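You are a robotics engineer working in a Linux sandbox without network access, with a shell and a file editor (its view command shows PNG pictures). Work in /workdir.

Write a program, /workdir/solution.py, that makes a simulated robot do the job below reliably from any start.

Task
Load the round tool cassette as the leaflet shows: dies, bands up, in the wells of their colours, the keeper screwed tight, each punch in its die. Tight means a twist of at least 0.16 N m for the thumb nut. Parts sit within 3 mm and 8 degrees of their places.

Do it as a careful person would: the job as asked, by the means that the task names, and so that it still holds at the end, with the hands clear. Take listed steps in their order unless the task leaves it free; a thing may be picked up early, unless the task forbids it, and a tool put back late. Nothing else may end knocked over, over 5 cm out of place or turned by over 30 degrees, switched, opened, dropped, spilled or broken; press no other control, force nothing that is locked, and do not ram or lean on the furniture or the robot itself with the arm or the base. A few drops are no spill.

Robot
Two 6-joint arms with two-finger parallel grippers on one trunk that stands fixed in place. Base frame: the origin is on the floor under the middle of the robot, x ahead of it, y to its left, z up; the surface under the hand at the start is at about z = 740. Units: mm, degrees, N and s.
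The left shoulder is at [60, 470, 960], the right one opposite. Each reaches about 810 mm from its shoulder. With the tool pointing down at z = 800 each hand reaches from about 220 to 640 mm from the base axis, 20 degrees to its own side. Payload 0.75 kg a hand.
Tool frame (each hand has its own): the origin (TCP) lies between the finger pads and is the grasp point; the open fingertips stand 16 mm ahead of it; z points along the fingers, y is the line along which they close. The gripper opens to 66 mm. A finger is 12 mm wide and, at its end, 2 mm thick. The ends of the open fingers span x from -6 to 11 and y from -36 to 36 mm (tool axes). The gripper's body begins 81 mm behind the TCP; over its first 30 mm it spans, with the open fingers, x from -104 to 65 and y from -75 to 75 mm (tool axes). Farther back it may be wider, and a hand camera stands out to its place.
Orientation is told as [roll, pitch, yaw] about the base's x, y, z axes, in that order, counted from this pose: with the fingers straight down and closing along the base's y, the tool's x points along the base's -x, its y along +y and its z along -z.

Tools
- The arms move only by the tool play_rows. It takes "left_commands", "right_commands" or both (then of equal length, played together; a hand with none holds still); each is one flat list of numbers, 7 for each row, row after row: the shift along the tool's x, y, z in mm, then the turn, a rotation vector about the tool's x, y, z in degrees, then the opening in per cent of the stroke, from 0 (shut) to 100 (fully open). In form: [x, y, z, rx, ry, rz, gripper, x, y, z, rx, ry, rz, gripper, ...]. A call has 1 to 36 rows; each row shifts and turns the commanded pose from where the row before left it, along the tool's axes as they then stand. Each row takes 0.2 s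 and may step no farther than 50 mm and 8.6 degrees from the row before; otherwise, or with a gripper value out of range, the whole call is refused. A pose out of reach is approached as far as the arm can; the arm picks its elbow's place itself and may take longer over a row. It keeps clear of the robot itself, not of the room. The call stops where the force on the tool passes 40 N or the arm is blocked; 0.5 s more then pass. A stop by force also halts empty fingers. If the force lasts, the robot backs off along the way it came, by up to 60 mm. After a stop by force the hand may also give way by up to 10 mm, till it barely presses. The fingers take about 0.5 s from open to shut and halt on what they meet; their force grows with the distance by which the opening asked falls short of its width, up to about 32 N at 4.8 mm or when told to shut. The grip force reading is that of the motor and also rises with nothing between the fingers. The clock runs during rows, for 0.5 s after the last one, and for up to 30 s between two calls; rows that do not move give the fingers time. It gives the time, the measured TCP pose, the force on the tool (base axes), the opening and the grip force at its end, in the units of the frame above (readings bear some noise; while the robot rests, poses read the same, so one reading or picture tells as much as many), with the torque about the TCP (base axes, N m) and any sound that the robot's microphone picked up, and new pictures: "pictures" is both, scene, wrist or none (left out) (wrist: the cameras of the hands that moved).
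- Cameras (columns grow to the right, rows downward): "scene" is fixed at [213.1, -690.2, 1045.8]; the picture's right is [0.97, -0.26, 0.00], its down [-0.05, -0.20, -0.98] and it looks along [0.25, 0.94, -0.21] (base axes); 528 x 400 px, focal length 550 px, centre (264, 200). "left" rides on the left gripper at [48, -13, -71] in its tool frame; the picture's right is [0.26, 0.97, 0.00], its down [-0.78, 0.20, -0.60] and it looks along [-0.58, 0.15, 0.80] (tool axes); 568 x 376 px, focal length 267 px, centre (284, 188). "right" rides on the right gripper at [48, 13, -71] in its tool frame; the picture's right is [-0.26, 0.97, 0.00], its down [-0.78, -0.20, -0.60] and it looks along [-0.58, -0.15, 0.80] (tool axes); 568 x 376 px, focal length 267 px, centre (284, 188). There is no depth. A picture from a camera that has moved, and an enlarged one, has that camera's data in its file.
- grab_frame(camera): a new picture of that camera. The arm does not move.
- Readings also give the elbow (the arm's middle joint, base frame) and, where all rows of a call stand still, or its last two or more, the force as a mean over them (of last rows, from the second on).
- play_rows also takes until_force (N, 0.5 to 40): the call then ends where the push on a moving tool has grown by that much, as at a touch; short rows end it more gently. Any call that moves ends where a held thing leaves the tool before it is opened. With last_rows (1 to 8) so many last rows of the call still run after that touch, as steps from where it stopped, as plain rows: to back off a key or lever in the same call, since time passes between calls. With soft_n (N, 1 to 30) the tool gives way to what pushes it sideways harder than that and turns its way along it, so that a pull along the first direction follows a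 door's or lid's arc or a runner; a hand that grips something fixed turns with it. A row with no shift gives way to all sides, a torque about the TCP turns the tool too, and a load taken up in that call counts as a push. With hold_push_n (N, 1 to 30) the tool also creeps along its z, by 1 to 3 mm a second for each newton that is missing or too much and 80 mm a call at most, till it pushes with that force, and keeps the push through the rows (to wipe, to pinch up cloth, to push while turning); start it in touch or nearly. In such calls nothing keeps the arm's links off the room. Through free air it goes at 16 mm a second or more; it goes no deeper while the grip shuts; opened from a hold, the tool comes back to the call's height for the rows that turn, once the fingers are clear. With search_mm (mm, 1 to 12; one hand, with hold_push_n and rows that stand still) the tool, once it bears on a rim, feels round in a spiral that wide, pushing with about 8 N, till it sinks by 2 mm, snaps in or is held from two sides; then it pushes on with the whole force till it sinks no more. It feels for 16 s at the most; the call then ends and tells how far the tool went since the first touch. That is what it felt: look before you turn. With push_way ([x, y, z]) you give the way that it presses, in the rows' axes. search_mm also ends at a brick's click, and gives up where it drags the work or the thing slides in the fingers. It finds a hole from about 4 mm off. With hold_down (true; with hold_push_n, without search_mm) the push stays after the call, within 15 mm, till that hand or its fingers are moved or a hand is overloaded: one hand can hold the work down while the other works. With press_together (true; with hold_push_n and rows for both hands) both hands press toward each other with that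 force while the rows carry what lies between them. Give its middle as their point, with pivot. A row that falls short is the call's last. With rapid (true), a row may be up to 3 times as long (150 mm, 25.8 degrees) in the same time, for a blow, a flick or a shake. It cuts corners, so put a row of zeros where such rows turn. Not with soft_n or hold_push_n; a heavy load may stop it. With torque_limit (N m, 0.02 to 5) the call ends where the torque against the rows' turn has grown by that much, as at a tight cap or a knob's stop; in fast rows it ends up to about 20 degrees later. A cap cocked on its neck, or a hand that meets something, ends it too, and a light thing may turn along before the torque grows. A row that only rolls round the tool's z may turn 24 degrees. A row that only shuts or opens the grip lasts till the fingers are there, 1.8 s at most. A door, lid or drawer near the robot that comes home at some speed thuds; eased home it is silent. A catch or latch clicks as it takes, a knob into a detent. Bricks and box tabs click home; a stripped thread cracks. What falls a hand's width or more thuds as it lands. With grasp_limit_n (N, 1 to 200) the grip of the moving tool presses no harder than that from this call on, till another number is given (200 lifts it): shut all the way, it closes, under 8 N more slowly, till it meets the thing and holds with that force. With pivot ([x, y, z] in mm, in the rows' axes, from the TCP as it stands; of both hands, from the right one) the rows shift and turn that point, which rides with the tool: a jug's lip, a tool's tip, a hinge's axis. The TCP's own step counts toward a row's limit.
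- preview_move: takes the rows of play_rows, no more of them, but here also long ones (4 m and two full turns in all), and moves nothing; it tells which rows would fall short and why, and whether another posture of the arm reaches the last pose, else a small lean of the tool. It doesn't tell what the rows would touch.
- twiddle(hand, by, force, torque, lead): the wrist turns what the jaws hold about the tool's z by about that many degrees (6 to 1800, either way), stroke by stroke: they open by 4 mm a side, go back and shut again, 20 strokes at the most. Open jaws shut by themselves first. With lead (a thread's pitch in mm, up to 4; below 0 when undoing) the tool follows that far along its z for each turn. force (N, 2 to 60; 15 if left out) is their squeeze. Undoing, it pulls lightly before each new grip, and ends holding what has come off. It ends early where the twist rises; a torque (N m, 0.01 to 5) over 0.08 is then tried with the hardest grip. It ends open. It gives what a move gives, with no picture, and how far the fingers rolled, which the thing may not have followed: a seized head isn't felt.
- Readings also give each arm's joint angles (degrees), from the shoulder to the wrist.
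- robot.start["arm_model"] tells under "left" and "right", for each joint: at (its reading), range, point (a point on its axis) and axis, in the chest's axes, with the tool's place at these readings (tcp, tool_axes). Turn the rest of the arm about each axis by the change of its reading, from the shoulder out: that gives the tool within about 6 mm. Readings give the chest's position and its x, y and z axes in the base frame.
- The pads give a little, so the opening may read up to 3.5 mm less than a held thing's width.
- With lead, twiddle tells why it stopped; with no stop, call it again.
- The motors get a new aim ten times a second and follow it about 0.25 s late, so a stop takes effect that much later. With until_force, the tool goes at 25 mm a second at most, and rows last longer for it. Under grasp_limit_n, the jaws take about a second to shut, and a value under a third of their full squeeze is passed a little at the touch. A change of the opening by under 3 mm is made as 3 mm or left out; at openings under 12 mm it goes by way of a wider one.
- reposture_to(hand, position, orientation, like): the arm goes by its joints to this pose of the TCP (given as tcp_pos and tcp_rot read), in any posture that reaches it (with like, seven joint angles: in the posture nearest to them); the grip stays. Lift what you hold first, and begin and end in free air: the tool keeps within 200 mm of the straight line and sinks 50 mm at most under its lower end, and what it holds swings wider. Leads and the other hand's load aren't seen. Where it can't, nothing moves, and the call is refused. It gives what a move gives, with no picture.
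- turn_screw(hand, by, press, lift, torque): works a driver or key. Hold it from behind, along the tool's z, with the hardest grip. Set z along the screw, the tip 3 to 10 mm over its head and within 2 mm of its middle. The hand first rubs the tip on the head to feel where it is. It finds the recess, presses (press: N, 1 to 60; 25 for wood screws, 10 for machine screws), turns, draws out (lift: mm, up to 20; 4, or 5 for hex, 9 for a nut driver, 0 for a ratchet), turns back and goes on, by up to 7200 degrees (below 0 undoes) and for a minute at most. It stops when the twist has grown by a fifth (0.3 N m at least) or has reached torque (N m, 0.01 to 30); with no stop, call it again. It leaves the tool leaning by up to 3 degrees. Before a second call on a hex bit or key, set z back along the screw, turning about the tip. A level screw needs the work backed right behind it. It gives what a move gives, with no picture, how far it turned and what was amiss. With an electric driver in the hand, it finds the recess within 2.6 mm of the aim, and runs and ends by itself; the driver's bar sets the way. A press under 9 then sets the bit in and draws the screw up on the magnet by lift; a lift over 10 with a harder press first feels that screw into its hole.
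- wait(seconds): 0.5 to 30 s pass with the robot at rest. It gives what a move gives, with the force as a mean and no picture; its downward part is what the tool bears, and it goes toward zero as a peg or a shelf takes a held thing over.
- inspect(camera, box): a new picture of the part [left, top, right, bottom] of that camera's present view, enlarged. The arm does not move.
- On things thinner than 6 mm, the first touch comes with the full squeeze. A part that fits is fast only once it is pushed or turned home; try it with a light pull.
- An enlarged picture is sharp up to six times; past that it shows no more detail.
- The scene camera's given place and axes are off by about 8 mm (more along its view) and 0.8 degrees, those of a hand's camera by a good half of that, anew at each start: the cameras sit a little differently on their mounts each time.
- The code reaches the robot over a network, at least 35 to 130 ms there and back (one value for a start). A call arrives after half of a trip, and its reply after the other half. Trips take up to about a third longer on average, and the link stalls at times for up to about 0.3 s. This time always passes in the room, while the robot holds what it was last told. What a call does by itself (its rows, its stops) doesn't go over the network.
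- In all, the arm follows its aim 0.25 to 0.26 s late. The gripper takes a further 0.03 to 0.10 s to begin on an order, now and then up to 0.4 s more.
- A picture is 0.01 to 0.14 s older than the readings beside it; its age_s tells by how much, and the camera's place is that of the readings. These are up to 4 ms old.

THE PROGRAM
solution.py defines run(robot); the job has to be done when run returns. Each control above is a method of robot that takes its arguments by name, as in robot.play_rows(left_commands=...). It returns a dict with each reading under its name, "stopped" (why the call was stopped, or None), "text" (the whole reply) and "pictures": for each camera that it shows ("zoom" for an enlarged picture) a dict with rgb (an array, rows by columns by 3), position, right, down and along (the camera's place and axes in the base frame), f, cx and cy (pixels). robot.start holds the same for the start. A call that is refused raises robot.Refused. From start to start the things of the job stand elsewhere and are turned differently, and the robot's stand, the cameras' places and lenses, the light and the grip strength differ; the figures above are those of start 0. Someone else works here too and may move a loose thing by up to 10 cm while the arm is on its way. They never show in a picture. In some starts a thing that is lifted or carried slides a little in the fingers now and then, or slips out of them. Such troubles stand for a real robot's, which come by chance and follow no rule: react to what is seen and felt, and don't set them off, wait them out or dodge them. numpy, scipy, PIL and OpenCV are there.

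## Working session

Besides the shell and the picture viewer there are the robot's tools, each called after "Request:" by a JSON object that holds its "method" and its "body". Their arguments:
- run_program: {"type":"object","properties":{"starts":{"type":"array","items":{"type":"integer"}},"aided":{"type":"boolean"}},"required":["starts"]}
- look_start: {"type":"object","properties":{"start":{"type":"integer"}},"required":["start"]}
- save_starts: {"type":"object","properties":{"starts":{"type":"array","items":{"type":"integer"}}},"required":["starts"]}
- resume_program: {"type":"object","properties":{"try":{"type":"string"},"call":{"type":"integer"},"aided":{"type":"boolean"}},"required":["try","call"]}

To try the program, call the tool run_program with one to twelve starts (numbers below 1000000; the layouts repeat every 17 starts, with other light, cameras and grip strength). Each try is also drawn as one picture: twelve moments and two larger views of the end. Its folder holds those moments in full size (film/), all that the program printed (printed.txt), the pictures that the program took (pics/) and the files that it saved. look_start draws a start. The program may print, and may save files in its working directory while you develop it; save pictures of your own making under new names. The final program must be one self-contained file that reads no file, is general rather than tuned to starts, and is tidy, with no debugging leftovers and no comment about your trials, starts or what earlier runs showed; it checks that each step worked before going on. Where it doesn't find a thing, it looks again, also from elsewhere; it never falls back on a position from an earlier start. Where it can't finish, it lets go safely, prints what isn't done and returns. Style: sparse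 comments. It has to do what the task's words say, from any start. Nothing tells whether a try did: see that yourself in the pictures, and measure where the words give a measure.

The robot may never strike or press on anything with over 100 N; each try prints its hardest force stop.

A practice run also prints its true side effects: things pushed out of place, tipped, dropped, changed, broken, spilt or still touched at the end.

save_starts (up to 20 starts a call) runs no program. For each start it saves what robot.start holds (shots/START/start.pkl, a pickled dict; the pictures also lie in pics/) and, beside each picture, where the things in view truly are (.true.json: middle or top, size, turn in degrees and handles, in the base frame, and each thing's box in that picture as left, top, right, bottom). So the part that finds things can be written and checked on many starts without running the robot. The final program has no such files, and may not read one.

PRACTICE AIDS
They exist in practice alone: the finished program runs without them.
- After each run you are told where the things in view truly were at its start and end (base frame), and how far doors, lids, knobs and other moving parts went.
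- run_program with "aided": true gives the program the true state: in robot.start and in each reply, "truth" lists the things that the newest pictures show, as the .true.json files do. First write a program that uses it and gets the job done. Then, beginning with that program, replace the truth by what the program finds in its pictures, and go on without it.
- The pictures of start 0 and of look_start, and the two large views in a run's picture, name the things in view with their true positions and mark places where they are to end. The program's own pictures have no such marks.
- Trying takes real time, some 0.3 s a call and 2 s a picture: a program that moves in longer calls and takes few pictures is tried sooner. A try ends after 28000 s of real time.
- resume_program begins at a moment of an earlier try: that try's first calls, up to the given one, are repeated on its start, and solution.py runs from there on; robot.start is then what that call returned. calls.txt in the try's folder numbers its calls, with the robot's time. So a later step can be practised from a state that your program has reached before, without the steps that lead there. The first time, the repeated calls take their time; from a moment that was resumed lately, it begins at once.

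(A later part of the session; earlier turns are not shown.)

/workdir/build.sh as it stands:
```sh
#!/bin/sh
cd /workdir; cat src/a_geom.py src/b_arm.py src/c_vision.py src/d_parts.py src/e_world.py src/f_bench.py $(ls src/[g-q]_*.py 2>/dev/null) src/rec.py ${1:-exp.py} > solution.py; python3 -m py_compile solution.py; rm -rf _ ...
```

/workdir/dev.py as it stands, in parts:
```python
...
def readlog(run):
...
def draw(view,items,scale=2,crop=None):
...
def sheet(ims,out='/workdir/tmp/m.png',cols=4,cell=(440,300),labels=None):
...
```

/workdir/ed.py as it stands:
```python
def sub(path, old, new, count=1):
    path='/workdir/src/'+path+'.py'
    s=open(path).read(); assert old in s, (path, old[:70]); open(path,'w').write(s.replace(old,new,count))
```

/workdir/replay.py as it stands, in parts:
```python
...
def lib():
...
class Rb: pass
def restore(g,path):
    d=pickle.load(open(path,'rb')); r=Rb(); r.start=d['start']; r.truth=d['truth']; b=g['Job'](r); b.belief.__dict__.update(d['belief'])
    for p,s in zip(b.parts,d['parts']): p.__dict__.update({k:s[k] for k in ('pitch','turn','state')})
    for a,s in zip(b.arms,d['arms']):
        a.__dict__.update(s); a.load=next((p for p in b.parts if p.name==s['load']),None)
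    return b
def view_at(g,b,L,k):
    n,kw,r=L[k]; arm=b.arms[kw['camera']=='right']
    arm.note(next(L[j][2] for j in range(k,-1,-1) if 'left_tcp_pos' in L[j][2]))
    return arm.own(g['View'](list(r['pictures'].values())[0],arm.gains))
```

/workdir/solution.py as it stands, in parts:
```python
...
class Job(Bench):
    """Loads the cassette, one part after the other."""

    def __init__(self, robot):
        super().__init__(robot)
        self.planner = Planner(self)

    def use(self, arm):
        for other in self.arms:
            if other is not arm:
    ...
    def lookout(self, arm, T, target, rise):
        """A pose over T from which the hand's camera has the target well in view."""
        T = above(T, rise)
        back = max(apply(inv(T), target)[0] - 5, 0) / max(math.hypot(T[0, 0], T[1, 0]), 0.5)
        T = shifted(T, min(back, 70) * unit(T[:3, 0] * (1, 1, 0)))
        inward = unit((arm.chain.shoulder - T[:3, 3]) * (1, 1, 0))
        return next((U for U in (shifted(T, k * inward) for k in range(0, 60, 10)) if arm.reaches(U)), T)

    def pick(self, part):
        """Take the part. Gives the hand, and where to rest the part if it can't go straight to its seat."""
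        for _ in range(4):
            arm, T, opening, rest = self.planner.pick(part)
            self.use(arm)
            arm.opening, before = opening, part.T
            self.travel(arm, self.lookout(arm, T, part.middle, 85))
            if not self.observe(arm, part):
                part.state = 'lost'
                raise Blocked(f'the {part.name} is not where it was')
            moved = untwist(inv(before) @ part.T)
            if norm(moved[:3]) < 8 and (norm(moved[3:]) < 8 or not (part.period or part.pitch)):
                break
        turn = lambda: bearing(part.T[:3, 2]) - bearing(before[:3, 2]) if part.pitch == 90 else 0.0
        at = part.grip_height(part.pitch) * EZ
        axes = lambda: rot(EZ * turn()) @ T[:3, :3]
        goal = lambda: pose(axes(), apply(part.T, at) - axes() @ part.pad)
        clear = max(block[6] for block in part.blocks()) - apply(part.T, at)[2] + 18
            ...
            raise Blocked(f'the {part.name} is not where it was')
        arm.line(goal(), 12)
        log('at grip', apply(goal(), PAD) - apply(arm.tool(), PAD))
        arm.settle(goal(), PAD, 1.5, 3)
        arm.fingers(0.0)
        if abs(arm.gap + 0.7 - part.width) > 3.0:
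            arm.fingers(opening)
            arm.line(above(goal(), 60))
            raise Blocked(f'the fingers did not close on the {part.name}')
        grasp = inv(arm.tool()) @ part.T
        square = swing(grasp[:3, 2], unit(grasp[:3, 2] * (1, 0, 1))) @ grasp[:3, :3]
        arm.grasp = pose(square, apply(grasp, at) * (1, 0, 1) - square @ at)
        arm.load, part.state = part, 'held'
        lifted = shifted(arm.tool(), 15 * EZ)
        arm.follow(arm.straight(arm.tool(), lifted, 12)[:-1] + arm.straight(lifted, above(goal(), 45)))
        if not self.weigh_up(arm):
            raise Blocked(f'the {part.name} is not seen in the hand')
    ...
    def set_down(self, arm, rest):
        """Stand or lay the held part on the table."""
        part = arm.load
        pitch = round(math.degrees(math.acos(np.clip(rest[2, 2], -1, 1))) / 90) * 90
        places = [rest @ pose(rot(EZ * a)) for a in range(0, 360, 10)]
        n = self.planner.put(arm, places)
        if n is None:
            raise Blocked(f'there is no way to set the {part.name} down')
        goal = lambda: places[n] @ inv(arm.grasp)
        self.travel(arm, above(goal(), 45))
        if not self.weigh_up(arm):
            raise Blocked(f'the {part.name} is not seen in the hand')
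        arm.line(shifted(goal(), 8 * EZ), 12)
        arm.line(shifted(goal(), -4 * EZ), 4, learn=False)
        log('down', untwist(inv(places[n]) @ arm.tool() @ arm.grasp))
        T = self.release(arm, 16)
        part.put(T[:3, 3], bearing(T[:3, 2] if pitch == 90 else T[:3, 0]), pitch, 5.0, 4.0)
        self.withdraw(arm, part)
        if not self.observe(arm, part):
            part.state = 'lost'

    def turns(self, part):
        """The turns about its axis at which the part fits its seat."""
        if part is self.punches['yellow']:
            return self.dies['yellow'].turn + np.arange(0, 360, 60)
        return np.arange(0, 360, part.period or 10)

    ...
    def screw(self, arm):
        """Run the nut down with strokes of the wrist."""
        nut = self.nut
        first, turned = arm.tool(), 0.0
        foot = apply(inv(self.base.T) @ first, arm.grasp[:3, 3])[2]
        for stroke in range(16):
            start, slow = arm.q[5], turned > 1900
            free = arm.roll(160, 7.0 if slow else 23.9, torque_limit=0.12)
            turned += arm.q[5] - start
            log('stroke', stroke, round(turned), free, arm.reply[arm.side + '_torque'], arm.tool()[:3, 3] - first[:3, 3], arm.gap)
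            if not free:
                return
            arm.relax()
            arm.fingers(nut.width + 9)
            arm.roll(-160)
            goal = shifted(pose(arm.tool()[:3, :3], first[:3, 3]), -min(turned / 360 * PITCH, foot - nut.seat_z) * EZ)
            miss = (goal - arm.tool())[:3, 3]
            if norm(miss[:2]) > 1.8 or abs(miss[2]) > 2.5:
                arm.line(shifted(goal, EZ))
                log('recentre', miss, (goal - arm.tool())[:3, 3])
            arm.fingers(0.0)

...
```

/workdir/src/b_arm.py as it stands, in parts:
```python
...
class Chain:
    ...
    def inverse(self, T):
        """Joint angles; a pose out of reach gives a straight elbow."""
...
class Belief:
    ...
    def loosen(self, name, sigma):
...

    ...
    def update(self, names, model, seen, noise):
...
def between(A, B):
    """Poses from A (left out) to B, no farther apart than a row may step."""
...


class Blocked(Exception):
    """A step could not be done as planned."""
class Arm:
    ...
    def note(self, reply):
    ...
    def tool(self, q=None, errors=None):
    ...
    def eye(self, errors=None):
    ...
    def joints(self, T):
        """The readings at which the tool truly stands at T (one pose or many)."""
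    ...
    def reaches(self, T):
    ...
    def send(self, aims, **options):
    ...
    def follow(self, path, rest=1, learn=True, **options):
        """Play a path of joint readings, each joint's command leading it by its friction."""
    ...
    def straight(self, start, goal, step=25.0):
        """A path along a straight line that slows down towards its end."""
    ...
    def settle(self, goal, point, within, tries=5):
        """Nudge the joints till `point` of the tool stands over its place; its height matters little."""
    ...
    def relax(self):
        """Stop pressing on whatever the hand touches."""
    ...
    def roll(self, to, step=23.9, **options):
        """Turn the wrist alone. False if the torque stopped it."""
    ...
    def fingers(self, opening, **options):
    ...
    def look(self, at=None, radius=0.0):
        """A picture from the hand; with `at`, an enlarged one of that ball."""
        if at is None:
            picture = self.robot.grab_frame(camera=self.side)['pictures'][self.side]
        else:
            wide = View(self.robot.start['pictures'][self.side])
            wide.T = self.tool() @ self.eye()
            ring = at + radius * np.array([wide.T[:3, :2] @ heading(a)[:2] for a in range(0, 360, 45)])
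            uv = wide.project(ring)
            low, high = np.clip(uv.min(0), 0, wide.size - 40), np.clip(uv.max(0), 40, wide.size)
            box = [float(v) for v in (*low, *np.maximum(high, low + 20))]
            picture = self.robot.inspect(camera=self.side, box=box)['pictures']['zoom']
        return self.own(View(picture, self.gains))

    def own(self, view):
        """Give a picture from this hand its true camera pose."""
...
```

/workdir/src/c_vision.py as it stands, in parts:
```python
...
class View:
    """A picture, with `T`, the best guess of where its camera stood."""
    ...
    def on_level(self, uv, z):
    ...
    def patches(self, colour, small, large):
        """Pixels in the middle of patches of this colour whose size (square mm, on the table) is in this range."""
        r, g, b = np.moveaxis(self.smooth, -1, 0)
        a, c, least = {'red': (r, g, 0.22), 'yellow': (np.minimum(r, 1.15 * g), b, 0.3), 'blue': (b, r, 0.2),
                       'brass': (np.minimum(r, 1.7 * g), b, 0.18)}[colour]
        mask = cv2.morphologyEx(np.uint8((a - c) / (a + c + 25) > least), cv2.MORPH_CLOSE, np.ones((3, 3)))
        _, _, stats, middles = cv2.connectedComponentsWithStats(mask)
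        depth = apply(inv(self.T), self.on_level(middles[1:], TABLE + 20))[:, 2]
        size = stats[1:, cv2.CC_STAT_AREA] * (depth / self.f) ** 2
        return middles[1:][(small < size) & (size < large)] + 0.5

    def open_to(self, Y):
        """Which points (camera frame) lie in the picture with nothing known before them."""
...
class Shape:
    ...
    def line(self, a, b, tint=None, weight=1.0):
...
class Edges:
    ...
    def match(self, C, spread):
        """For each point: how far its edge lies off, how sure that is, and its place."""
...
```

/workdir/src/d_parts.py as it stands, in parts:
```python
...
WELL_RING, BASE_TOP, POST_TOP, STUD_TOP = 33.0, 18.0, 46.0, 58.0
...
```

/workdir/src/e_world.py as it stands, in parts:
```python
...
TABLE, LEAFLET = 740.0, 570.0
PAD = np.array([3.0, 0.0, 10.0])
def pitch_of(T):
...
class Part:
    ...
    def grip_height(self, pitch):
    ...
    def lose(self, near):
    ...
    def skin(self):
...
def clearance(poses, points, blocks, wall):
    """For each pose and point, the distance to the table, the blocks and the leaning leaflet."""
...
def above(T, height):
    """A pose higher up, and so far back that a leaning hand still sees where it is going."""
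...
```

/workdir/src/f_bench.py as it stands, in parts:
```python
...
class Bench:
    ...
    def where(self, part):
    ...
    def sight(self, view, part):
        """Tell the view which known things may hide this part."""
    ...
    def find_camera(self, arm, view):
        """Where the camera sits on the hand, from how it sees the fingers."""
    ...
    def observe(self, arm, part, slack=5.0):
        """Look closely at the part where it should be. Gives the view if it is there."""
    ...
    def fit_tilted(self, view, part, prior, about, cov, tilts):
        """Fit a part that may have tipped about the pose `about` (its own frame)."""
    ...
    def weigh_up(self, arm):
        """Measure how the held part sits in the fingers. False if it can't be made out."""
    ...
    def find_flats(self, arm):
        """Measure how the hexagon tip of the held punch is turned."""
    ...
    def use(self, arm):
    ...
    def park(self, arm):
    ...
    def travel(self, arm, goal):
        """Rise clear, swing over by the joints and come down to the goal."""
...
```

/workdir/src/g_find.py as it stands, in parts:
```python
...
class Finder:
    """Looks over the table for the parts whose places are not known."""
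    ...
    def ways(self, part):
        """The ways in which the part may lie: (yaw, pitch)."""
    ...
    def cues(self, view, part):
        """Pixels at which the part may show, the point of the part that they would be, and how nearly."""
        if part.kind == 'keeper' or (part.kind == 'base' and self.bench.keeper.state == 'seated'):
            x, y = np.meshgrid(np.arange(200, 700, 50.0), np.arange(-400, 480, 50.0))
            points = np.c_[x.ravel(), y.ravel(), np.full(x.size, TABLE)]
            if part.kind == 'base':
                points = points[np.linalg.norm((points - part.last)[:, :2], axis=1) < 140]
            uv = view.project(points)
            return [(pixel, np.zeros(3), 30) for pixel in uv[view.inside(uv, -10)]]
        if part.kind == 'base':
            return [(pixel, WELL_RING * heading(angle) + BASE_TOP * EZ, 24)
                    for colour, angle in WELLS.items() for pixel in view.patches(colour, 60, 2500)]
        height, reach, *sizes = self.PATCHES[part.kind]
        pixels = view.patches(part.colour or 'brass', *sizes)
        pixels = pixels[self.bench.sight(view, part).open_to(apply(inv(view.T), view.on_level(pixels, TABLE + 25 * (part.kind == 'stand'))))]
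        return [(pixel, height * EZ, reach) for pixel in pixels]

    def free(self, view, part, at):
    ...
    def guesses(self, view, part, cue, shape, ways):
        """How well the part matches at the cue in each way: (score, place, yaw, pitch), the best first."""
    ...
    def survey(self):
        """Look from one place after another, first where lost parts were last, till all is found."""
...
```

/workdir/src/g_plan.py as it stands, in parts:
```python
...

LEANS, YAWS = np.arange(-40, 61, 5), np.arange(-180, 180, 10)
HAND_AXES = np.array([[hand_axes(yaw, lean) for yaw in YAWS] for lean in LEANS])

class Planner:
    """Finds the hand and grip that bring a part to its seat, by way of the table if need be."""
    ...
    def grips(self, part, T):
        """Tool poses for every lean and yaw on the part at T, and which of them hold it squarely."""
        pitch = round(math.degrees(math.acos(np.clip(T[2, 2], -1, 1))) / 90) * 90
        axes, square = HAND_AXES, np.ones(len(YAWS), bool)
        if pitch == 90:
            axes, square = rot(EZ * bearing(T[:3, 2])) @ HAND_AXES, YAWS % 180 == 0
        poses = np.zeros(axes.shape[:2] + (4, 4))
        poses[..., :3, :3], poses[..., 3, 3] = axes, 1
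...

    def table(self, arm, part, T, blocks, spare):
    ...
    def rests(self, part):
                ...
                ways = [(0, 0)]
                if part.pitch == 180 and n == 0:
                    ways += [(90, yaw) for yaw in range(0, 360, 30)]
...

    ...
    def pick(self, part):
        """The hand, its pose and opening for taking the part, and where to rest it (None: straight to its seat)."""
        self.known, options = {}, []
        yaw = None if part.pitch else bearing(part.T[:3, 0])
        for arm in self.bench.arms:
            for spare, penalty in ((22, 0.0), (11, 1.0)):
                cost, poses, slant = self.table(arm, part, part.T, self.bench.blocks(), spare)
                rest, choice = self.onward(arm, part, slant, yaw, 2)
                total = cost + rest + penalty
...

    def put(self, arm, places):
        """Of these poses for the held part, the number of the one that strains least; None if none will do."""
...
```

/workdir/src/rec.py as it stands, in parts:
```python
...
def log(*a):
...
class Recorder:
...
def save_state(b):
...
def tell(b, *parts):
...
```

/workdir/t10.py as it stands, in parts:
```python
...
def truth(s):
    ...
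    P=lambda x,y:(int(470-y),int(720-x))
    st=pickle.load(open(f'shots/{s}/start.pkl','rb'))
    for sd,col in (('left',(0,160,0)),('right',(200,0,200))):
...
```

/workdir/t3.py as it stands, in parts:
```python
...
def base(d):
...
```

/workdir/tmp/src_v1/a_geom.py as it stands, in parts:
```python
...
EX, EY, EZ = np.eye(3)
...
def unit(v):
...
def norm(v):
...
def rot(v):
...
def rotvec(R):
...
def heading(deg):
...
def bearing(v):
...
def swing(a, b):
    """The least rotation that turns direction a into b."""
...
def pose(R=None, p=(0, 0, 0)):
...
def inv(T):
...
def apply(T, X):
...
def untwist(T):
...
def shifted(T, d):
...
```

```bash
cd /workdir && grep -h "stand" runs/013_*/log.txt | cut -c1-150; cat > t18.py <<'E'
from replay import *
g=lib(); globals().update(g)
ims=[]
for run in ('013_start5','013_start13'):
    L=readlog(run); b=restore(g,glob.glob(f'runs/{run}/state_*')[0]); F=Finder(b); b.stand.state='lost'; n=0
    for k,(name,kw,r) in enumerate(L):
        if name=='grab_frame' and kw['camera']=='right':
            v=view_at(g,b,L,k); cues=F.cues(v,b.stand)
            gs=[F.guesses(v,b.stand,c,b.stand.shape,F.ways(b.stand))[:1] for c in cues]
            print(run,k,len(v.patches('brass',1500,2e4)),v.patches('brass',500,1e5),len(cues),[(round(x[0][0],2),x[0][1][:2],x[0][2]) for x in gs if x])
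            n+=1
            if n<4: ims.append(draw(v,[(b.stand.shape,inv(v.T)@pose(rot(EZ*x[0][2]),x[0][1])) for x in gs if x],1))
sheet(ims,cols=3,cell=(568,376))
E
sed -i "s/('pitch','turn','state')/('pitch','turn','state','last','askew')/" replay.py; python3 t18.py
```

```text
[64 74s] confirm stand [(0.65, 0), (0.57, 0)] [ 551.08 -130.21  740.    270.  ]
[64 74s] fit stand 0 0.65 miss [ 1.27  2.37 -2.48  0.04 -0.36 -0.94] surprise 1.1
[64 74s] TRUTH stand [560.0, -135.0, 752.0] -90.0 0 | believed loose 0 [ 549.92 -129.74  752.34] -89
[26 26s] confirm stand [(0.73, 0), (0.67, 0)] [ 516.83 -132.06  740.    260.  ]
[26 26s] fit stand 0 0.73 miss [-0.16  0.47 -0.22 -0.72  0.7  -2.81] surprise 0.4
[40 35s] TRUTH stand [515.0, -129.0, 752.0] -96.0 0 | believed loose 0 [ 518.55 -130.82  751.96] -97
[61 75s] TRUTH stand [601.0, -167.0, 752.0] -75.0 0 | believed lost 0 [ 0.  0. 12.] 0
013_start5 23 3 [[315.38 217.03]
 [313.26 346.3 ]
 [ 75.96 355.18]
 [288.48 371.91]] 2 []
013_start5 29 0 [[295.57 199.18]
 [332.08 273.94]] 0 []
013_start5 32 0 [[452.14  97.28]
 [321.01 268.74]
 [353.43 330.04]
 [449.54 336.79]] 0 []
013_start5 42 1 [[358.63  54.74]
 [521.93 151.06]
 [394.67 279.94]
 [371.97 306.67]] 1 []
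013_start5 45 0 [[ 54.16 260.4 ]
 [416.72 266.57]
 [533.15 269.18]] 0 []
013_start5 47 0 [[371.7  253.76]
 [430.81 313.4 ]] 0 []
013_start5 57 1 [[191.65 109.  ]
 [341.17 184.69]
 [235.41 190.64]
 [394.41 251.95]
 [372.56 268.41]
 [245.62 297.41]
 [228.84 320.5 ]] 1 []
013_start5 59 0 [[332.96  18.19]
 [286.26 298.34]
 [382.22 303.15]] 0 []
013_start5 61 0 [[343.62  93.17]
 [295.88 329.76]
 [388.41 335.94]] 0 []
013_start13 26 2 [[491.28  75.73]
 [301.74  82.52]
 [314.92 114.61]
 [338.82 210.49]
 [345.3  356.62]
 [ 29.76 369.1 ]] 1 []
013_start13 33 0 [[333.23 163.11]
 [333.16 189.16]
 [354.64 264.5 ]
 [ 74.57 340.89]] 0 []
013_start13 38 0 [[346.46 243.39]
 [363.13 323.14]
 [465.23 329.28]] 0 []
013_start13 49 2 [[403.72  24.  ]
 [554.43 128.84]
 [410.52 274.5 ]
 [566.   281.5 ]
 [385.24 303.68]
 [ 84.04 307.48]] 1 []
013_start13 51 0 [[426.11 261.74]
 [552.41 263.56]
 [ 31.9  330.85]] 0 []
013_start13 53 0 [[433.22 308.66]] 0 []
013_start13 63 8 [[356.32  48.54]
 [177.49  61.49]
 [357.2  177.38]
 [236.56 177.24]
 [416.57 253.05]
 [313.84 268.99]
 [391.13 271.32]
 [243.3  299.94]
 [393.58 305.73]
 [371.64 308.64]
 [222.89 326.06]
 [ 29.97 333.44]
 [ 16.79 353.75]] 6 [(0.48, array([ 544.7 , -129.78]), 270)]
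```

View /workdir/tmp/m.png

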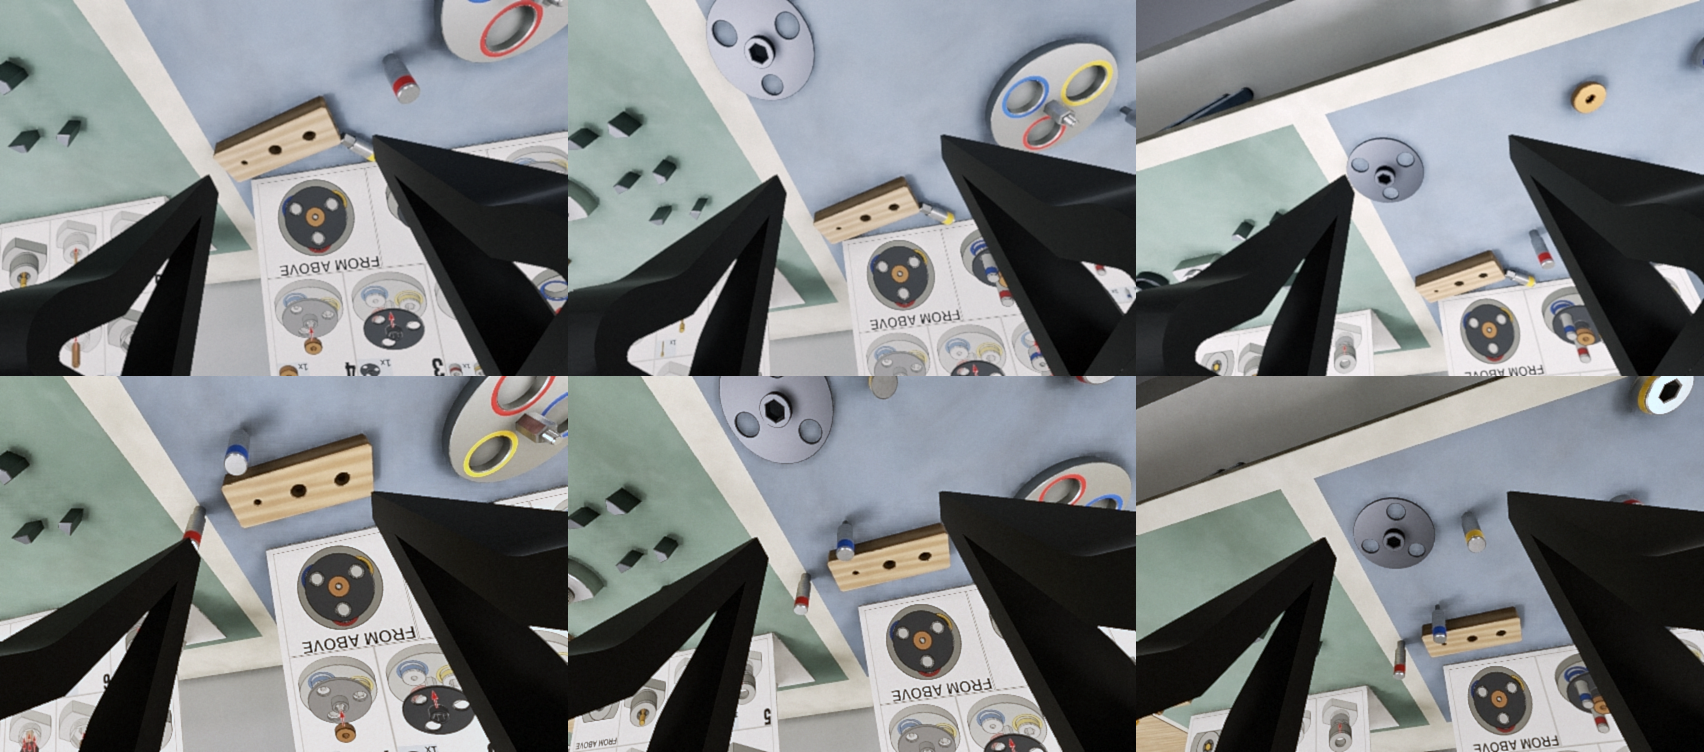

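```bash
cd /workdir && python3 - <<'E'
from ed import sub
sub('c_vision',"""                       'brass': (np.minimum(r, 1.7 * g), b, 0.18)}[colour]""","""                       'brass': (np.minimum(r, 1.7 * g), b, 0.18), 'wood': (np.minimum(r, 1.7 * g), b, 0.1)}[colour]""")
sub('g_find',"""        pixels = view.patches(part.colour or 'brass', *sizes)
        pixels = pixels[self.bench.sight(view, part).open_to(apply(inv(view.T), view.on_level(pixels, TABLE + 25 * (part.kind == 'stand'))))]
        return [(pixel, height * EZ, reach) for pixel in pixels]
""","""        pixels = view.patches(part.colour or {'nut': 'brass', 'stand': 'wood'}[part.kind], *sizes)
        clear = self.bench.sight(view, part).open_to(apply(inv(view.T), view.on_level(pixels, TABLE + 12)))
        return [(pixel, height * EZ, reach) for pixel in pixels[clear]]
""")
# planner
sub('g_plan',"np.arange(-40, 61, 5)","np.arange(-50, 61, 5)")
sub('g_plan',"""        pitch = round(math.degrees(math.acos(np.clip(T[2, 2], -1, 1))) / 90) * 90
        axes, square = HAND_AXES, np.ones(len(YAWS), bool)
""","""        pitch, axes, square = pitch_of(T), HAND_AXES, np.ones(len(YAWS), bool)
""")
sub('g_plan',"if part.pitch == 180 and n == 0:","if part.pitch and n == 0:")
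sub('g_plan',"""        self.known, options = {}, []
        yaw = None if part.pitch else bearing(part.T[:3, 0])
        for arm in self.bench.arms:
            for spare, penalty in ((22, 0.0), (11, 1.0)):
                cost, poses, slant = self.table(arm, part, part.T, self.bench.blocks(), spare)
""","""        self.known, options, place = {}, [], self.bench.where(part)
        yaw = None if part.pitch else bearing(place[:3, 0])
        for arm in self.bench.arms:
            for spare, penalty in ((22, 0.0), (11, 1.0)):
                cost, poses, slant = self.table(arm, part, place, self.bench.blocks(), spare)
""")
sub('g_plan',"""    def put(self, arm, places):""","""    def hold(self, part, leans):
        \"\"\"The hand and its pose for a grip on a part that stays where it sits; None if there is none.\"\"\"
        options = []
        for arm in self.bench.arms:
            cost, poses, _ = self.table(arm, part, self.bench.where(part), self.bench.blocks(), 12)
            cost[~np.isin(LEANS, leans)] = np.inf
            options.append((cost.min(), arm, poses[np.unravel_index(cost.argmin(), cost.shape)]))
        cost, arm, T = min(options, key=lambda option: option[0])
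        return (arm, T) if np.isfinite(cost) else None

    def berth(self):
        \"\"\"How to shift the base so that a hand can stand upright over it; None if it may stay.\"\"\"
        bench = self.bench
        at = bench.base.T[:3, 3]
        far = lambda p: min(norm((p - arm.chain.shoulder)[:2]) for arm in bench.arms)
        if far(at) < UPRIGHT_REACH:
            return None
        blocks = [b[:6] + (2 * TABLE,) for b in bench.blocks(bench.base, *bench.dies.values(), bench.keeper)]
        gaps = lambda d: clearance(np.eye(4), at + 99 * EZ + np.linspace(0, 1, 9)[:, None] * d, blocks, 1e4) - bench.base.radius
        shifts = [length * heading(a) for length in range(20, 131, 5) for a in range(0, 360, 10)]
        shifts = [d for d in shifts if far(at + d) < UPRIGHT_REACH - 8 and gaps(d).min() > min(gaps(d)[0] - 0.5, 6)]
        if not shifts:
            raise Blocked('there is no room to bring the base nearer')
        return min(shifts, key=lambda d: norm(d) + 0.8 * far(at + d))

    def put(self, arm, places):""")
sub('g_plan',"HAND_AXES = np","UPRIGHT_REACH = 578.0\nHAND_AXES = np")
E
cat > src/h_job.py <<'E'
# ---------------------------------------------------------------- the job

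PITCH = 1.25
# the twist at which the nut counts as tight, as the wrist reads it, with its own friction
TIGHT = 0.34


class Job(Bench):
    """Loads the cassette, one part after the other."""

    def __init__(self, robot):
        super().__init__(robot)
        self.planner, self.finder = Planner(self), Finder(self)
        self.tight = False

    def done(self, part):
        return part.state == 'seated' and part.askew is None and (part is not self.nut or self.tight)

    def lookout(self, arm, T, target, rise):
        """A pose over T from which the hand's camera has the target well in view."""
        T = above(T, rise)
        back = max(apply(inv(T), target)[0] - 5, 0) / max(math.hypot(T[0, 0], T[1, 0]), 0.5)
        T = shifted(T, min(back, 70) * unit(T[:3, 0] * (1, 1, 0)))
        inward = unit((arm.chain.shoulder - T[:3, 3]) * (1, 1, 0))
        return next((U for U in (shifted(T, k * inward) for k in range(0, 60, 10)) if arm.reaches(U)), T)

    def see(self, arm, part, slack=5.0):
        """Look at the part, or at the base that it sits on; it is lost if it isn't there."""
        part = self.base if part.state == 'seated' else part
        view = self.observe(arm, part, slack) or self.observe(arm, part, 25.0)
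        if not view:
            part.lose(part.middle)
            raise Blocked(f'the {part.name} is not where it was')
        return view

    def approach(self, arm, part, T, opening):
        """Go and look at the part from over the grip T. False if it stands so far off that T won't do."""
        self.use(arm)
        arm.opening, before = opening, self.where(part)
        self.travel(arm, self.lookout(arm, T, apply(before, part.height / 2 * EZ), 85))
        self.see(arm, part)
        moved = untwist(inv(before) @ self.where(part))
        return norm(moved[:3]) < 8 and (norm(moved[3:]) < 8 or not (part.period or part.pitch))

    def grip(self, arm, part, axes):
        """Come down and shut the fingers on the part."""
        at, opening, first = part.grip_height(part.pitch) * EZ, arm.opening, self.where(part)

        def goal():
            place = self.where(part)
            R = swing(first[:3, 2], place[:3, 2]) @ axes
            return pose(R, apply(place, at) - R @ part.pad)

        top = max(block[6] for block in part.blocks(first))
        arm.line(above(goal(), top - apply(first, at)[2] + 18))
        self.see(arm, part, 3.0)
        arm.line(goal(), 12)
        log('at grip', apply(goal(), PAD) - apply(arm.tool(), PAD))
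        arm.settle(goal(), PAD, 1.5, 3)
        arm.fingers(0.0)
        if abs(arm.gap + 0.7 - part.width) > 3.0:
            arm.fingers(opening)
            raise Blocked(f'the fingers did not close on the {part.name}')
        grasp = inv(arm.tool()) @ self.where(part)
        square = swing(grasp[:3, 2], unit(grasp[:3, 2] * (1, 0, 1))) @ grasp[:3, :3]
        arm.grasp = pose(square, apply(grasp, at) * (1, 0, 1) - square @ at)

    def rise(self, arm, straight, to):
        start = arm.tool()
        lifted = shifted(start, straight * EZ)
        arm.follow(arm.straight(start, lifted, 13)[:-1] + arm.straight(lifted, to))

    def pick(self, part):
        """Take the part. Gives the hand, and where to rest the part if it can't go straight to its seat."""
        for _ in range(3):
            self.wall = max([LEAFLET] + [self.where(p)[0, 3] + p.radius + 5 for p in (self.base, part)])
            arm, T, opening, rest = self.planner.pick(part)
            axis = self.where(part)[:3, 2]
            if self.approach(arm, part, T, opening):
                break
        self.grip(arm, part, swing(axis, self.where(part)[:3, 2]) @ T[:3, :3])
        sunk = part.mouth_z - part.seat_z if part.state == 'seated' else 0
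        arm.load, part.state, part.askew = part, 'held', None
        self.rise(arm, sunk + 15, above(arm.tool(), sunk + 45))
        self.weigh_up(arm)
        return arm, rest

    def release(self, arm, spare):
        arm.relax()
        part, arm.load = arm.load, None
        place = arm.tool() @ arm.grasp
        arm.fingers(part.width + spare)
        return place

    def withdraw(self, arm, part, target):
        self.rise(arm, part.height - part.hold + 14, self.lookout(arm, arm.tool(), target, 55))

    def set_down(self, arm, rests):
        """Stand or lay the held part on the table, in the first of these ways that will do."""
        part = arm.load
        for rest in rests:
            places = [rest @ pose(rot(EZ * a)) for a in range(0, 360, 10)]
            n = self.planner.put(arm, places)
            if n is not None:
                break
        else:
            raise Blocked(f'there is no way to set the {part.name} down')
        goal = lambda: places[n] @ inv(arm.grasp)
        self.travel(arm, above(goal(), 45))
        self.weigh_up(arm)
        arm.line(shifted(goal(), 8 * EZ), 12)
        arm.line(shifted(goal(), -4 * EZ), 4, learn=False)
        log('down', untwist(inv(places[n]) @ arm.tool() @ arm.grasp))
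        place, pitch = self.release(arm, 16), pitch_of(rest)
        part.put(place[:3, 3], bearing(place[:3, 2 if pitch == 90 else 0]), pitch, 5.0, 4.0)
        self.withdraw(arm, part, part.middle)
        self.see(arm, part)

    def turns(self, part):
        """The turns about its axis at which the part fits its seat."""
        if part is self.punches['yellow']:
            return self.dies['yellow'].turn + np.arange(0, 360, 60)
        return np.arange(0, 360, part.period or 10)

    def hover(self, arm, T):
        """Come down to T, again if the held part's foot ends up to one side."""
        foot = arm.grasp[:3, 3]
        for again in range(4):
            if again:
                arm.line(shifted(T, 14 * EZ), 14, rest=0)
            arm.line(T, 8)
            miss = apply(T, foot) - apply(arm.tool(), foot)
            log('hover', miss, rotvec(T[:3, :3] @ arm.tool()[:3, :3].T))
            if norm(miss[:2]) < 0.7 + 0.15 * again:
                break

    def lower(self, arm, seat, height, slack):
        """Lower the held part to `height` over its seat, stirring it where it catches. True if it got there."""
        part = arm.load
        goal = lambda aside=0, turn=0: shifted(seat @ pose(rot(EZ * turn)) @ inv(arm.grasp), aside + height * EZ)
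        left = lambda: apply(inv(seat) @ arm.tool(), arm.grasp[:3, 3])
        arm.line(goal(), 4.5, learn=False)
        for radius in (1.2, 2.4, None):
            log('lowered', height, left(), arm.reply[arm.side + '_force'])
            if left()[2] < height + slack or radius is None:
                return left()[2] < height + slack
            turn = 2.5 * radius * (part is self.keeper or part is self.punches['yellow'])
            ring = [goal(radius * heading(a), turn * math.sin(math.radians(1.5 * a))) for a in range(0, 720, 45)]
            arm.follow([arm.joints(T) for T in ring + [goal()]], learn=False)

    def look_past(self, arm, T):
        """The held keeper hides the base, so see the base from one side of the pose T."""
        for side in (1, -1):
            aside = shifted(T, side * 95 * unit(T[:3, 1] * (1, 1, 0)))
            if arm.reaches(aside):
                self.travel(arm, aside)
                if self.observe(arm, self.base):
                    return
        self.base.lose(self.base.middle)
        raise Blocked('the base is not where it was')

    def insert(self, arm):
        """Bring the held part into its seat. False if it does not go in as it is held."""
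        part = arm.load
        depth = part.mouth_z - part.seat_z
        seat = lambda turn=None: self.base.T @ self.seat(part, turn)
        goal = lambda height: shifted(seat() @ inv(arm.grasp), height * EZ)
        for attempt in range(4):
            if part is self.punches['yellow']:
                self.find_flats(arm)
            turns, before = self.turns(part), self.base.T
            n = self.planner.put(arm, [seat(turn) for turn in turns])
            if n is None:
                return False
            part.turn = turns[n]
            over = self.lookout(arm, goal(0), apply(seat(), depth * EZ), STUD_TOP - part.seat_z + 22)
            if part is self.keeper:
                self.look_past(arm, over)
                self.travel(arm, goal(STUD_TOP - part.seat_z + 14))
            else:
                self.travel(arm, over)
                self.see(arm, self.base)
            self.weigh_up(arm)
            if norm((self.base.T - before)[:3, 3]) > 15 or not arm.reaches(goal(0)):
                continue
            if part is not self.keeper:
                arm.line(goal(depth + 17))
                self.observe(arm, self.base)
            self.hover(arm, goal(depth + 3))
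            if part is self.nut:
                return self.lower(arm, seat(), depth - 7, 9.0)
            if self.lower(arm, seat(), depth - 8, 4.5) and self.lower(arm, seat(), -5, 7.5):
                return True
            arm.line(shifted(arm.tool(), (STUD_TOP - part.seat_z + 10) * EZ), 13)
            self.weigh_up(arm)
        return False

    def check(self, view, part):
        """Measure how a part sits on the base. It is lost if it isn't there."""
        seat = inv(view.T) @ self.base.T @ self.seat(part)
        prior = seat if part.askew is None else seat @ part.askew
        cov = np.diag(np.square([0.7, 0.7, 2.5, 1.5, 1.5, 5]))
        tilts = [0 * EZ] + [14 * heading(a) for a in range(0, 360, 60)]
        C, score = self.fit_tilted(self.sight(view, part), part, prior, pose(None, part.height / 2 * EZ), cov, tilts)
        off = untwist(inv(seat) @ C)
        log('check', part.name, round(score, 2), off)
        if score < 0.36:
            part.lose(self.base.middle)
            raise Blocked(f'the {part.name} is not seen on the base')
        part.askew = inv(seat) @ C if norm(off[:3]) > 2.8 or norm(off[3:5]) > 6 else None
        if part is self.dies['yellow'] and part.askew is None:
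            part.turn += off[5]

    def let_go(self, arm):
        """Leave the held part on the base, and see how it sits."""
        part = arm.load
        self.release(arm, 9)
        part.state, part.pitch = 'seated', 0
        self.withdraw(arm, part, apply(self.where(part), part.height / 2 * EZ))
        self.check(self.see(arm, self.base), part)

    def tighten(self, arm):
        """Turn on in small steps till the twist is there."""
        twists = []
        while len(twists) < 8 and arm.q[5] < 174:
            arm.roll(arm.chain.inverse(arm.aim)[5] + 2.5)
            twists.append(-np.dot(arm.reply[arm.side + '_torque'], arm.read[:3, 2]))
            log('tighten', round(twists[-1], 2), 'lag', arm.chain.inverse(arm.aim)[5] - arm.q[5], arm.q[5])
            if len(twists) >= 3 and np.mean(twists[-3:]) >= TIGHT:
                return True
        return len(twists) == 8 and np.mean(twists[-5:]) >= 0.85 * TIGHT

    def screw(self, arm):
        """Run the held nut down with strokes of the wrist, and tighten it."""
        nut, first, turned = self.nut, arm.tool(), 0.0
        play = apply(inv(self.base.T) @ first, arm.grasp[:3, 3])[2] - nut.seat_z
        nut.state, nut.askew = 'seated', pose(None, play * EZ)
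        for stroke in range(12):
            start, sunk = arm.q[5], turned / 360 * PITCH
            free = arm.roll(160, 23.9 if play - sunk > 2.4 else 9.0, torque_limit=0.12)
            turned += arm.q[5] - start
            log('stroke', stroke, round(turned), free, arm.reply[arm.side + '_torque'], arm.tool()[:3, 3] - first[:3, 3], arm.gap)
            self.tight = not free and self.tighten(arm)
            if self.tight:
                nut.askew = None
                break
            arm.relax()
            arm.fingers(nut.width + 9)
            arm.roll(-160)
            goal = shifted(pose(arm.tool()[:3, :3], first[:3, 3]), -min(turned / 360 * PITCH, play) * EZ)
            miss = (goal - arm.tool())[:3, 3]
            if norm(miss[:2]) > 1.8 or abs(miss[2]) > 2.5:
                arm.line(shifted(goal, EZ))
                log('recentre', miss, (goal - arm.tool())[:3, 3])
            arm.fingers(0.0)
            if abs(arm.gap + 0.7 - nut.width) > 3.0:
                break
        self.belief.loosen(self.base.name, [0.7, 0.7, 0, 4])
        self.let_go(arm)

    def hold(self, part, leans):
        """Grip a part that sits on the base."""
        choice = self.planner.hold(part, leans)
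        if choice is None:
            raise Blocked(f'no hand can hold the {part.name} where it sits')
        arm, T = choice
        if not self.approach(arm, part, T, part.width + 12):
            raise Blocked('the base has moved')
        self.grip(arm, part, T[:3, :3])
        arm.load = part
        return arm

    def tow(self, shift):
        """Draw the base over the mat by the keeper's hub."""
        arm = self.hold(self.keeper, LEANS)
        start = arm.tool()
        for _ in range(4):
            left = shift - (arm.tool() - start)[:3, 3] * (1, 1, 0)
            log('tow', shift, left, arm.tool()[:3, 3] - start[:3, 3], arm.reply[arm.side + '_force'])
            if norm(left) < 4:
                break
            arm.send(between(arm.aim, arm.aim)[:1] + [shifted(arm.aim, left * k) for k in np.linspace(0.1, 1, 10)])
        moved = (arm.tool() - start)[:3, 3]
        self.belief.x[self.belief.slots[self.base.name][:2]] += moved[:2]
        self.belief.loosen(self.base.name, [3, 3, 0, 5])
        self.let_go(arm)

    def advance(self, part):
        """Bring the part one step nearer to its place."""
        arm = next((arm for arm in self.arms if arm.load), None)
        if 'lost' in (part.state, self.base.state):
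            self.finder.survey()
            if 'lost' in (part.state, self.base.state):
                raise Blocked(f"the {part.name if part.state == 'lost' else 'base'} can't be found")
        elif arm and arm.load is part and self.insert(arm):
            (self.screw if part is self.nut else self.let_go)(arm)
        elif arm:
            self.set_down(arm, self.planner.places(arm.load))
        elif part is self.nut and self.planner.berth() is not None:
            self.tow(self.planner.berth())
        elif part is self.nut and part.state == 'seated':
            self.screw(self.hold(part, [0]))
        else:
            arm, rest = self.pick(part)
            if rest is not None:
                self.set_down(arm, [rest] + self.planner.places(part))

    def recover(self):
        """After a mishap: see what the hands still hold, and bring them clear."""
        reply = self.robot.wait(seconds=1.0)
        for arm in self.arms:
            arm.note(reply)
            self.belief.loosen(arm.side, 0.1 * arm.ERRORS)
            part = arm.load
            if part and part.state == 'seated':
                self.release(arm, 9)
            elif part and arm.gap < part.width - 6:
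                arm.load = None
                part.lose(apply(arm.tool(), arm.grasp[:3, 3]))
            if arm.tool()[2, 3] < TABLE + 130:
                self.rise(arm, 35, self.lookout(arm, arm.tool(), arm.tool()[:3, 3], 70))
            if arm.load:
                self.weigh_up(arm)

    def work(self):
        for arm in self.arms:
            self.find_camera(arm, arm.own(View(self.robot.start['pictures'][arm.side], arm.gains)))
            arm.fingers(24)
            self.find_camera(arm, arm.look(apply(arm.tool(), 3 * EX), 36))
        self.finder.survey()
        tell(self, *self.parts); save_state(self)
        self.load()

    def load(self):
        for part in self.loading:
            for _ in range(14):
                if self.done(part):
                    break
                try:
                    self.advance(part)
                except Blocked as trouble:
                    print(trouble)
                    log('TROUBLE', trouble)
                    self.recover()
                save_state(self)
            else:
                return
            tell(self, part, self.base)


E
python3 - <<'E'
from ed import sub
sub('g_plan',"""    def rests(self, part):""","""    def places(self, part):
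        \"\"\"All poses in which the part could be set down, the upright ones first.\"\"\"
        spots = self.spots(part)
        ways = [(spot, 0, 0) for spot in spots] + [(spot, 90, yaw) for spot in spots for yaw in range(0, 360, 30)]
        return [pose(rot(EZ * yaw), (*spot, TABLE)) @ part.rest(pitch) for spot, pitch, yaw in ways]

    def rests(self, part):""")
sub('rec',"parts=[{k: v","tight=b.tight, wall=b.wall, parts=[{k: v")
sub('rec',"b = Job(robot); b.belief","b = Job(robot); b.tight, b.wall = d.get('tight', False), d.get('wall', 570); b.belief")
E
cat > t13.py <<'E'
from replay import *
import time
from t10 import truth
g=lib(); globals().update(g)
def tn(p,T):
    for n in T:
        if (p.kind in n.split()[-1:] or (p.kind == 'keeper' and 'keeper' in n)) and (not p.colour or p.colour in n): return n
out=[]
g['log']=lambda *a:out.append(f"{a[1][0]+a[1].split()[-1][:2]}:{a[2][0]}{a[4]}/{a[6]}{'R' if a[-1] is not None else ''}")
for s in map(int,sys.argv[1:]) if sys.argv[1:] else range(17):
    r=Rb(); r.start=pickle.load(open(f'shots/{s}/start.pkl','rb')); b=Job(r); T=truth(s); P=b.planner; out.clear()
    for p in b.parts:
        n=tn(p,T)
        if n is None: print('missing',p.name); continue
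        t=T[n]
        if t['tilt']>10:
            yaw={5:45,14:153}[s]; p.put(np.array(t['centre'])-31*heading(yaw),yaw,90,1)
        else: p.put(t['centre'],t['yaw'],0,1)
    t0=time.time()
    for p in b.loading:
        if p.state=='lost': continue
        try:
            if p is b.nut and P.berth() is not None:
                d=P.berth(); out.append(f'TOW{d[:2].round()}{P.hold(b.keeper,LEANS)[0].side}'); b.belief.x[b.belief.slots['base'][:2]]+=d[:2]
            b.wall = max([LEAFLET] + [b.where(q)[0, 3] + q.radius + 5 for q in (b.base, p)])
            P.pick(p)
        except Blocked as e: out.append('!!'+p.name)
        p.state='seated'
    print(s,*out,round(time.time()-t0,1))
E
grep -h "punch.* 90 " runs/013_start{5,14}/log.txt | grep TRUTH; python3 t13.py
```

```text
[61 75s] TRUTH yellow punch [635.0, -66.0, 749.0] 135.0 90 | believed loose 90 [623.15 -64.76 748.77] 48
[40 35s] TRUTH blue punch [457.0, -135.0, 749.0] -117.0 90 | believed loose 90 [ 460.18 -137.9   748.29] 151
0 rdi:l1.9/-10 ydi:l0.0/0 bdi:l0.3/5 kke:l1.3/15 nnu:r4.7/20R ypu:l1.7/15 rpu:l0.0/0 bpu:r4.7/30 7.8
1 rdi:l0.2/0 ydi:r2.8/10R bdi:l0.0/0 kke:l0.1/0 nnu:r2.5/0R ypu:l0.3/5 rpu:r6.1/0R bpu:l0.4/10 6.8
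2 rdi:l0.1/0 ydi:l0.0/0 bdi:l0.2/0 kke:l0.3/10 nnu:l0.0/0 ypu:l2.2/20 rpu:l0.9/15 bpu:r4.5/30 7.1
3 rdi:l0.3/0 ydi:l0.1/0 bdi:l0.1/0 kke:l1.1/15 nnu:l4.6/-10R ypu:l0.4/0 rpu:r6.1/0R bpu:r6.1/0R 6.5
4 rdi:l1.1/15 ydi:l0.0/0 bdi:l0.1/0 kke:l0.7/10 nnu:l0.0/0 ypu:r6.2/5R rpu:l1.2/15 bpu:l1.0/-5 8.8
5 rdi:l2.4/15 ydi:l1.7/20 bdi:l2.8/15 kke:r3.8/0R TOW[-23.  19.]left nnu:l0.5/0 !!yellow punch rpu:l5.8/35 bpu:l0.6/10 6.1
6 rdi:l2.1/20 ydi:l0.0/0 bdi:l3.1/25 kke:l2.2/20 nnu:l0.9/0 ypu:l0.1/0 rpu:l1.2/15 bpu:r3.3/25 5.5
7 rdi:l0.1/0 ydi:l0.0/0 bdi:l0.3/0 kke:l0.7/15 nnu:l0.0/0 ypu:l0.7/10 rpu:l0.1/5 bpu:l2.2/15 6.0
8 rdi:l0.2/0 ydi:l0.5/10 bdi:l0.1/0 kke:r0.5/10 nnu:l0.1/0 ypu:r4.1/20 rpu:l0.1/0 bpu:r1.5/20 5.5
9 rdi:l0.1/5 ydi:l2.6/20 bdi:l3.3/20 kke:r0.0/0 nnu:r0.1/0 ypu:l7.1/0R rpu:r5.7/30 bpu:l0.9/15 6.1
10 rdi:l0.1/0 ydi:l0.3/5 bdi:l0.3/10 kke:r2.5/0R nnu:r2.9/10R ypu:l5.7/30 rpu:l1.6/15 bpu:l0.1/5 6.2
11 rdi:l0.1/5 ydi:l0.2/0 bdi:l0.1/0 kke:l3.0/25 nnu:l3.8/15R ypu:r11.5/35R rpu:r3.2/25 bpu:l0.0/0 5.9
12 rdi:l0.4/5 ydi:l1.3/-5 bdi:l0.0/0 kke:l1.7/20 nnu:l0.1/0 ypu:l2.2/10 rpu:l0.3/10 bpu:r7.4/20R 5.6
13 rdi:l1.4/20 ydi:l4.6/30 bdi:l2.5/15 kke:r4.6/0R TOW[-54.  45.]left nnu:l0.6/0 ypu:l2.8/20 rpu:r7.3/20R bpu:r6.1/0R 5.5
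14 rdi:l0.1/0 ydi:l1.9/20 bdi:l8.7/40 kke:l2.1/20 nnu:r2.5/0R ypu:r7.7/20R rpu:l2.2/20 bpu:r16.1/-30R 6.1
15 rdi:l0.2/5 ydi:l2.0/15 bdi:l0.1/0 kke:r0.6/10 nnu:r6.3/20R ypu:r3.6/25 rpu:r1.4/20 bpu:r0.9/10 5.7
16 rdi:l0.8/10 ydi:l0.0/0 bdi:l0.0/0 kke:l6.7/30 nnu:l1.9/0 ypu:r6.3/0R rpu:r1.7/20 bpu:r6.1/35 6.1
```

```bash
cd /workdir && python3 - <<'E'
from ed import sub
sub('h_job',"self.wall = max([LEAFLET] + [self.where(p)[0, 3] + p.radius + 5 for p in (self.base, part)])","self.wall = max([LEAFLET] + [apply(self.where(p), p.skin())[:, 0].max() + 5 for p in (self.base, part)])")
E
sed -i 's/b.where(q)\[0, 3\] + q.radius + 5/apply(b.where(q), q.skin())[:,0].max()+5/' t13.py; python3 t13.py 5
cat > exp.py <<'E'


def run(robot):
    robot = Recorder(robot)
    b = Job(robot)
    try:
        b.work()
    finally:
        tell(b, *b.parts)
    for arm in b.arms:
        b.park(arm)
E
cat > lg.py <<'E'
import sys,glob,re
pat=sys.argv[2] if len(sys.argv)>2 else 'TROUBLE|plan|check|tighten|tow|flats|lowered'
for d in sorted(glob.glob(f'/workdir/runs/{sys.argv[1]}*'),key=lambda d:int(d.split('start')[1])):
    print('==',d.split('/')[-1])
    for l in open(d+'/log.txt'):
        n=int(re.match(r'\[(\d+)',l)[1]) if l.startswith('[') else 0
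        if len(sys.argv)>4 and not int(sys.argv[3])<=n<=int(sys.argv[4]): continue
        if re.search(pat,l) and 'state saved' not in l: print(re.sub(r' +',' ',l.rstrip()).replace('[ ','[')[:170])
E
./build.sh
```

```text
5 rdi:l2.4/15 ydi:l1.7/20 bdi:l2.8/15 kke:r3.8/0R TOW[-23.  19.]left nnu:l0.5/0 !!yellow punch rpu:l5.8/35 bpu:l0.6/10 8.1
```

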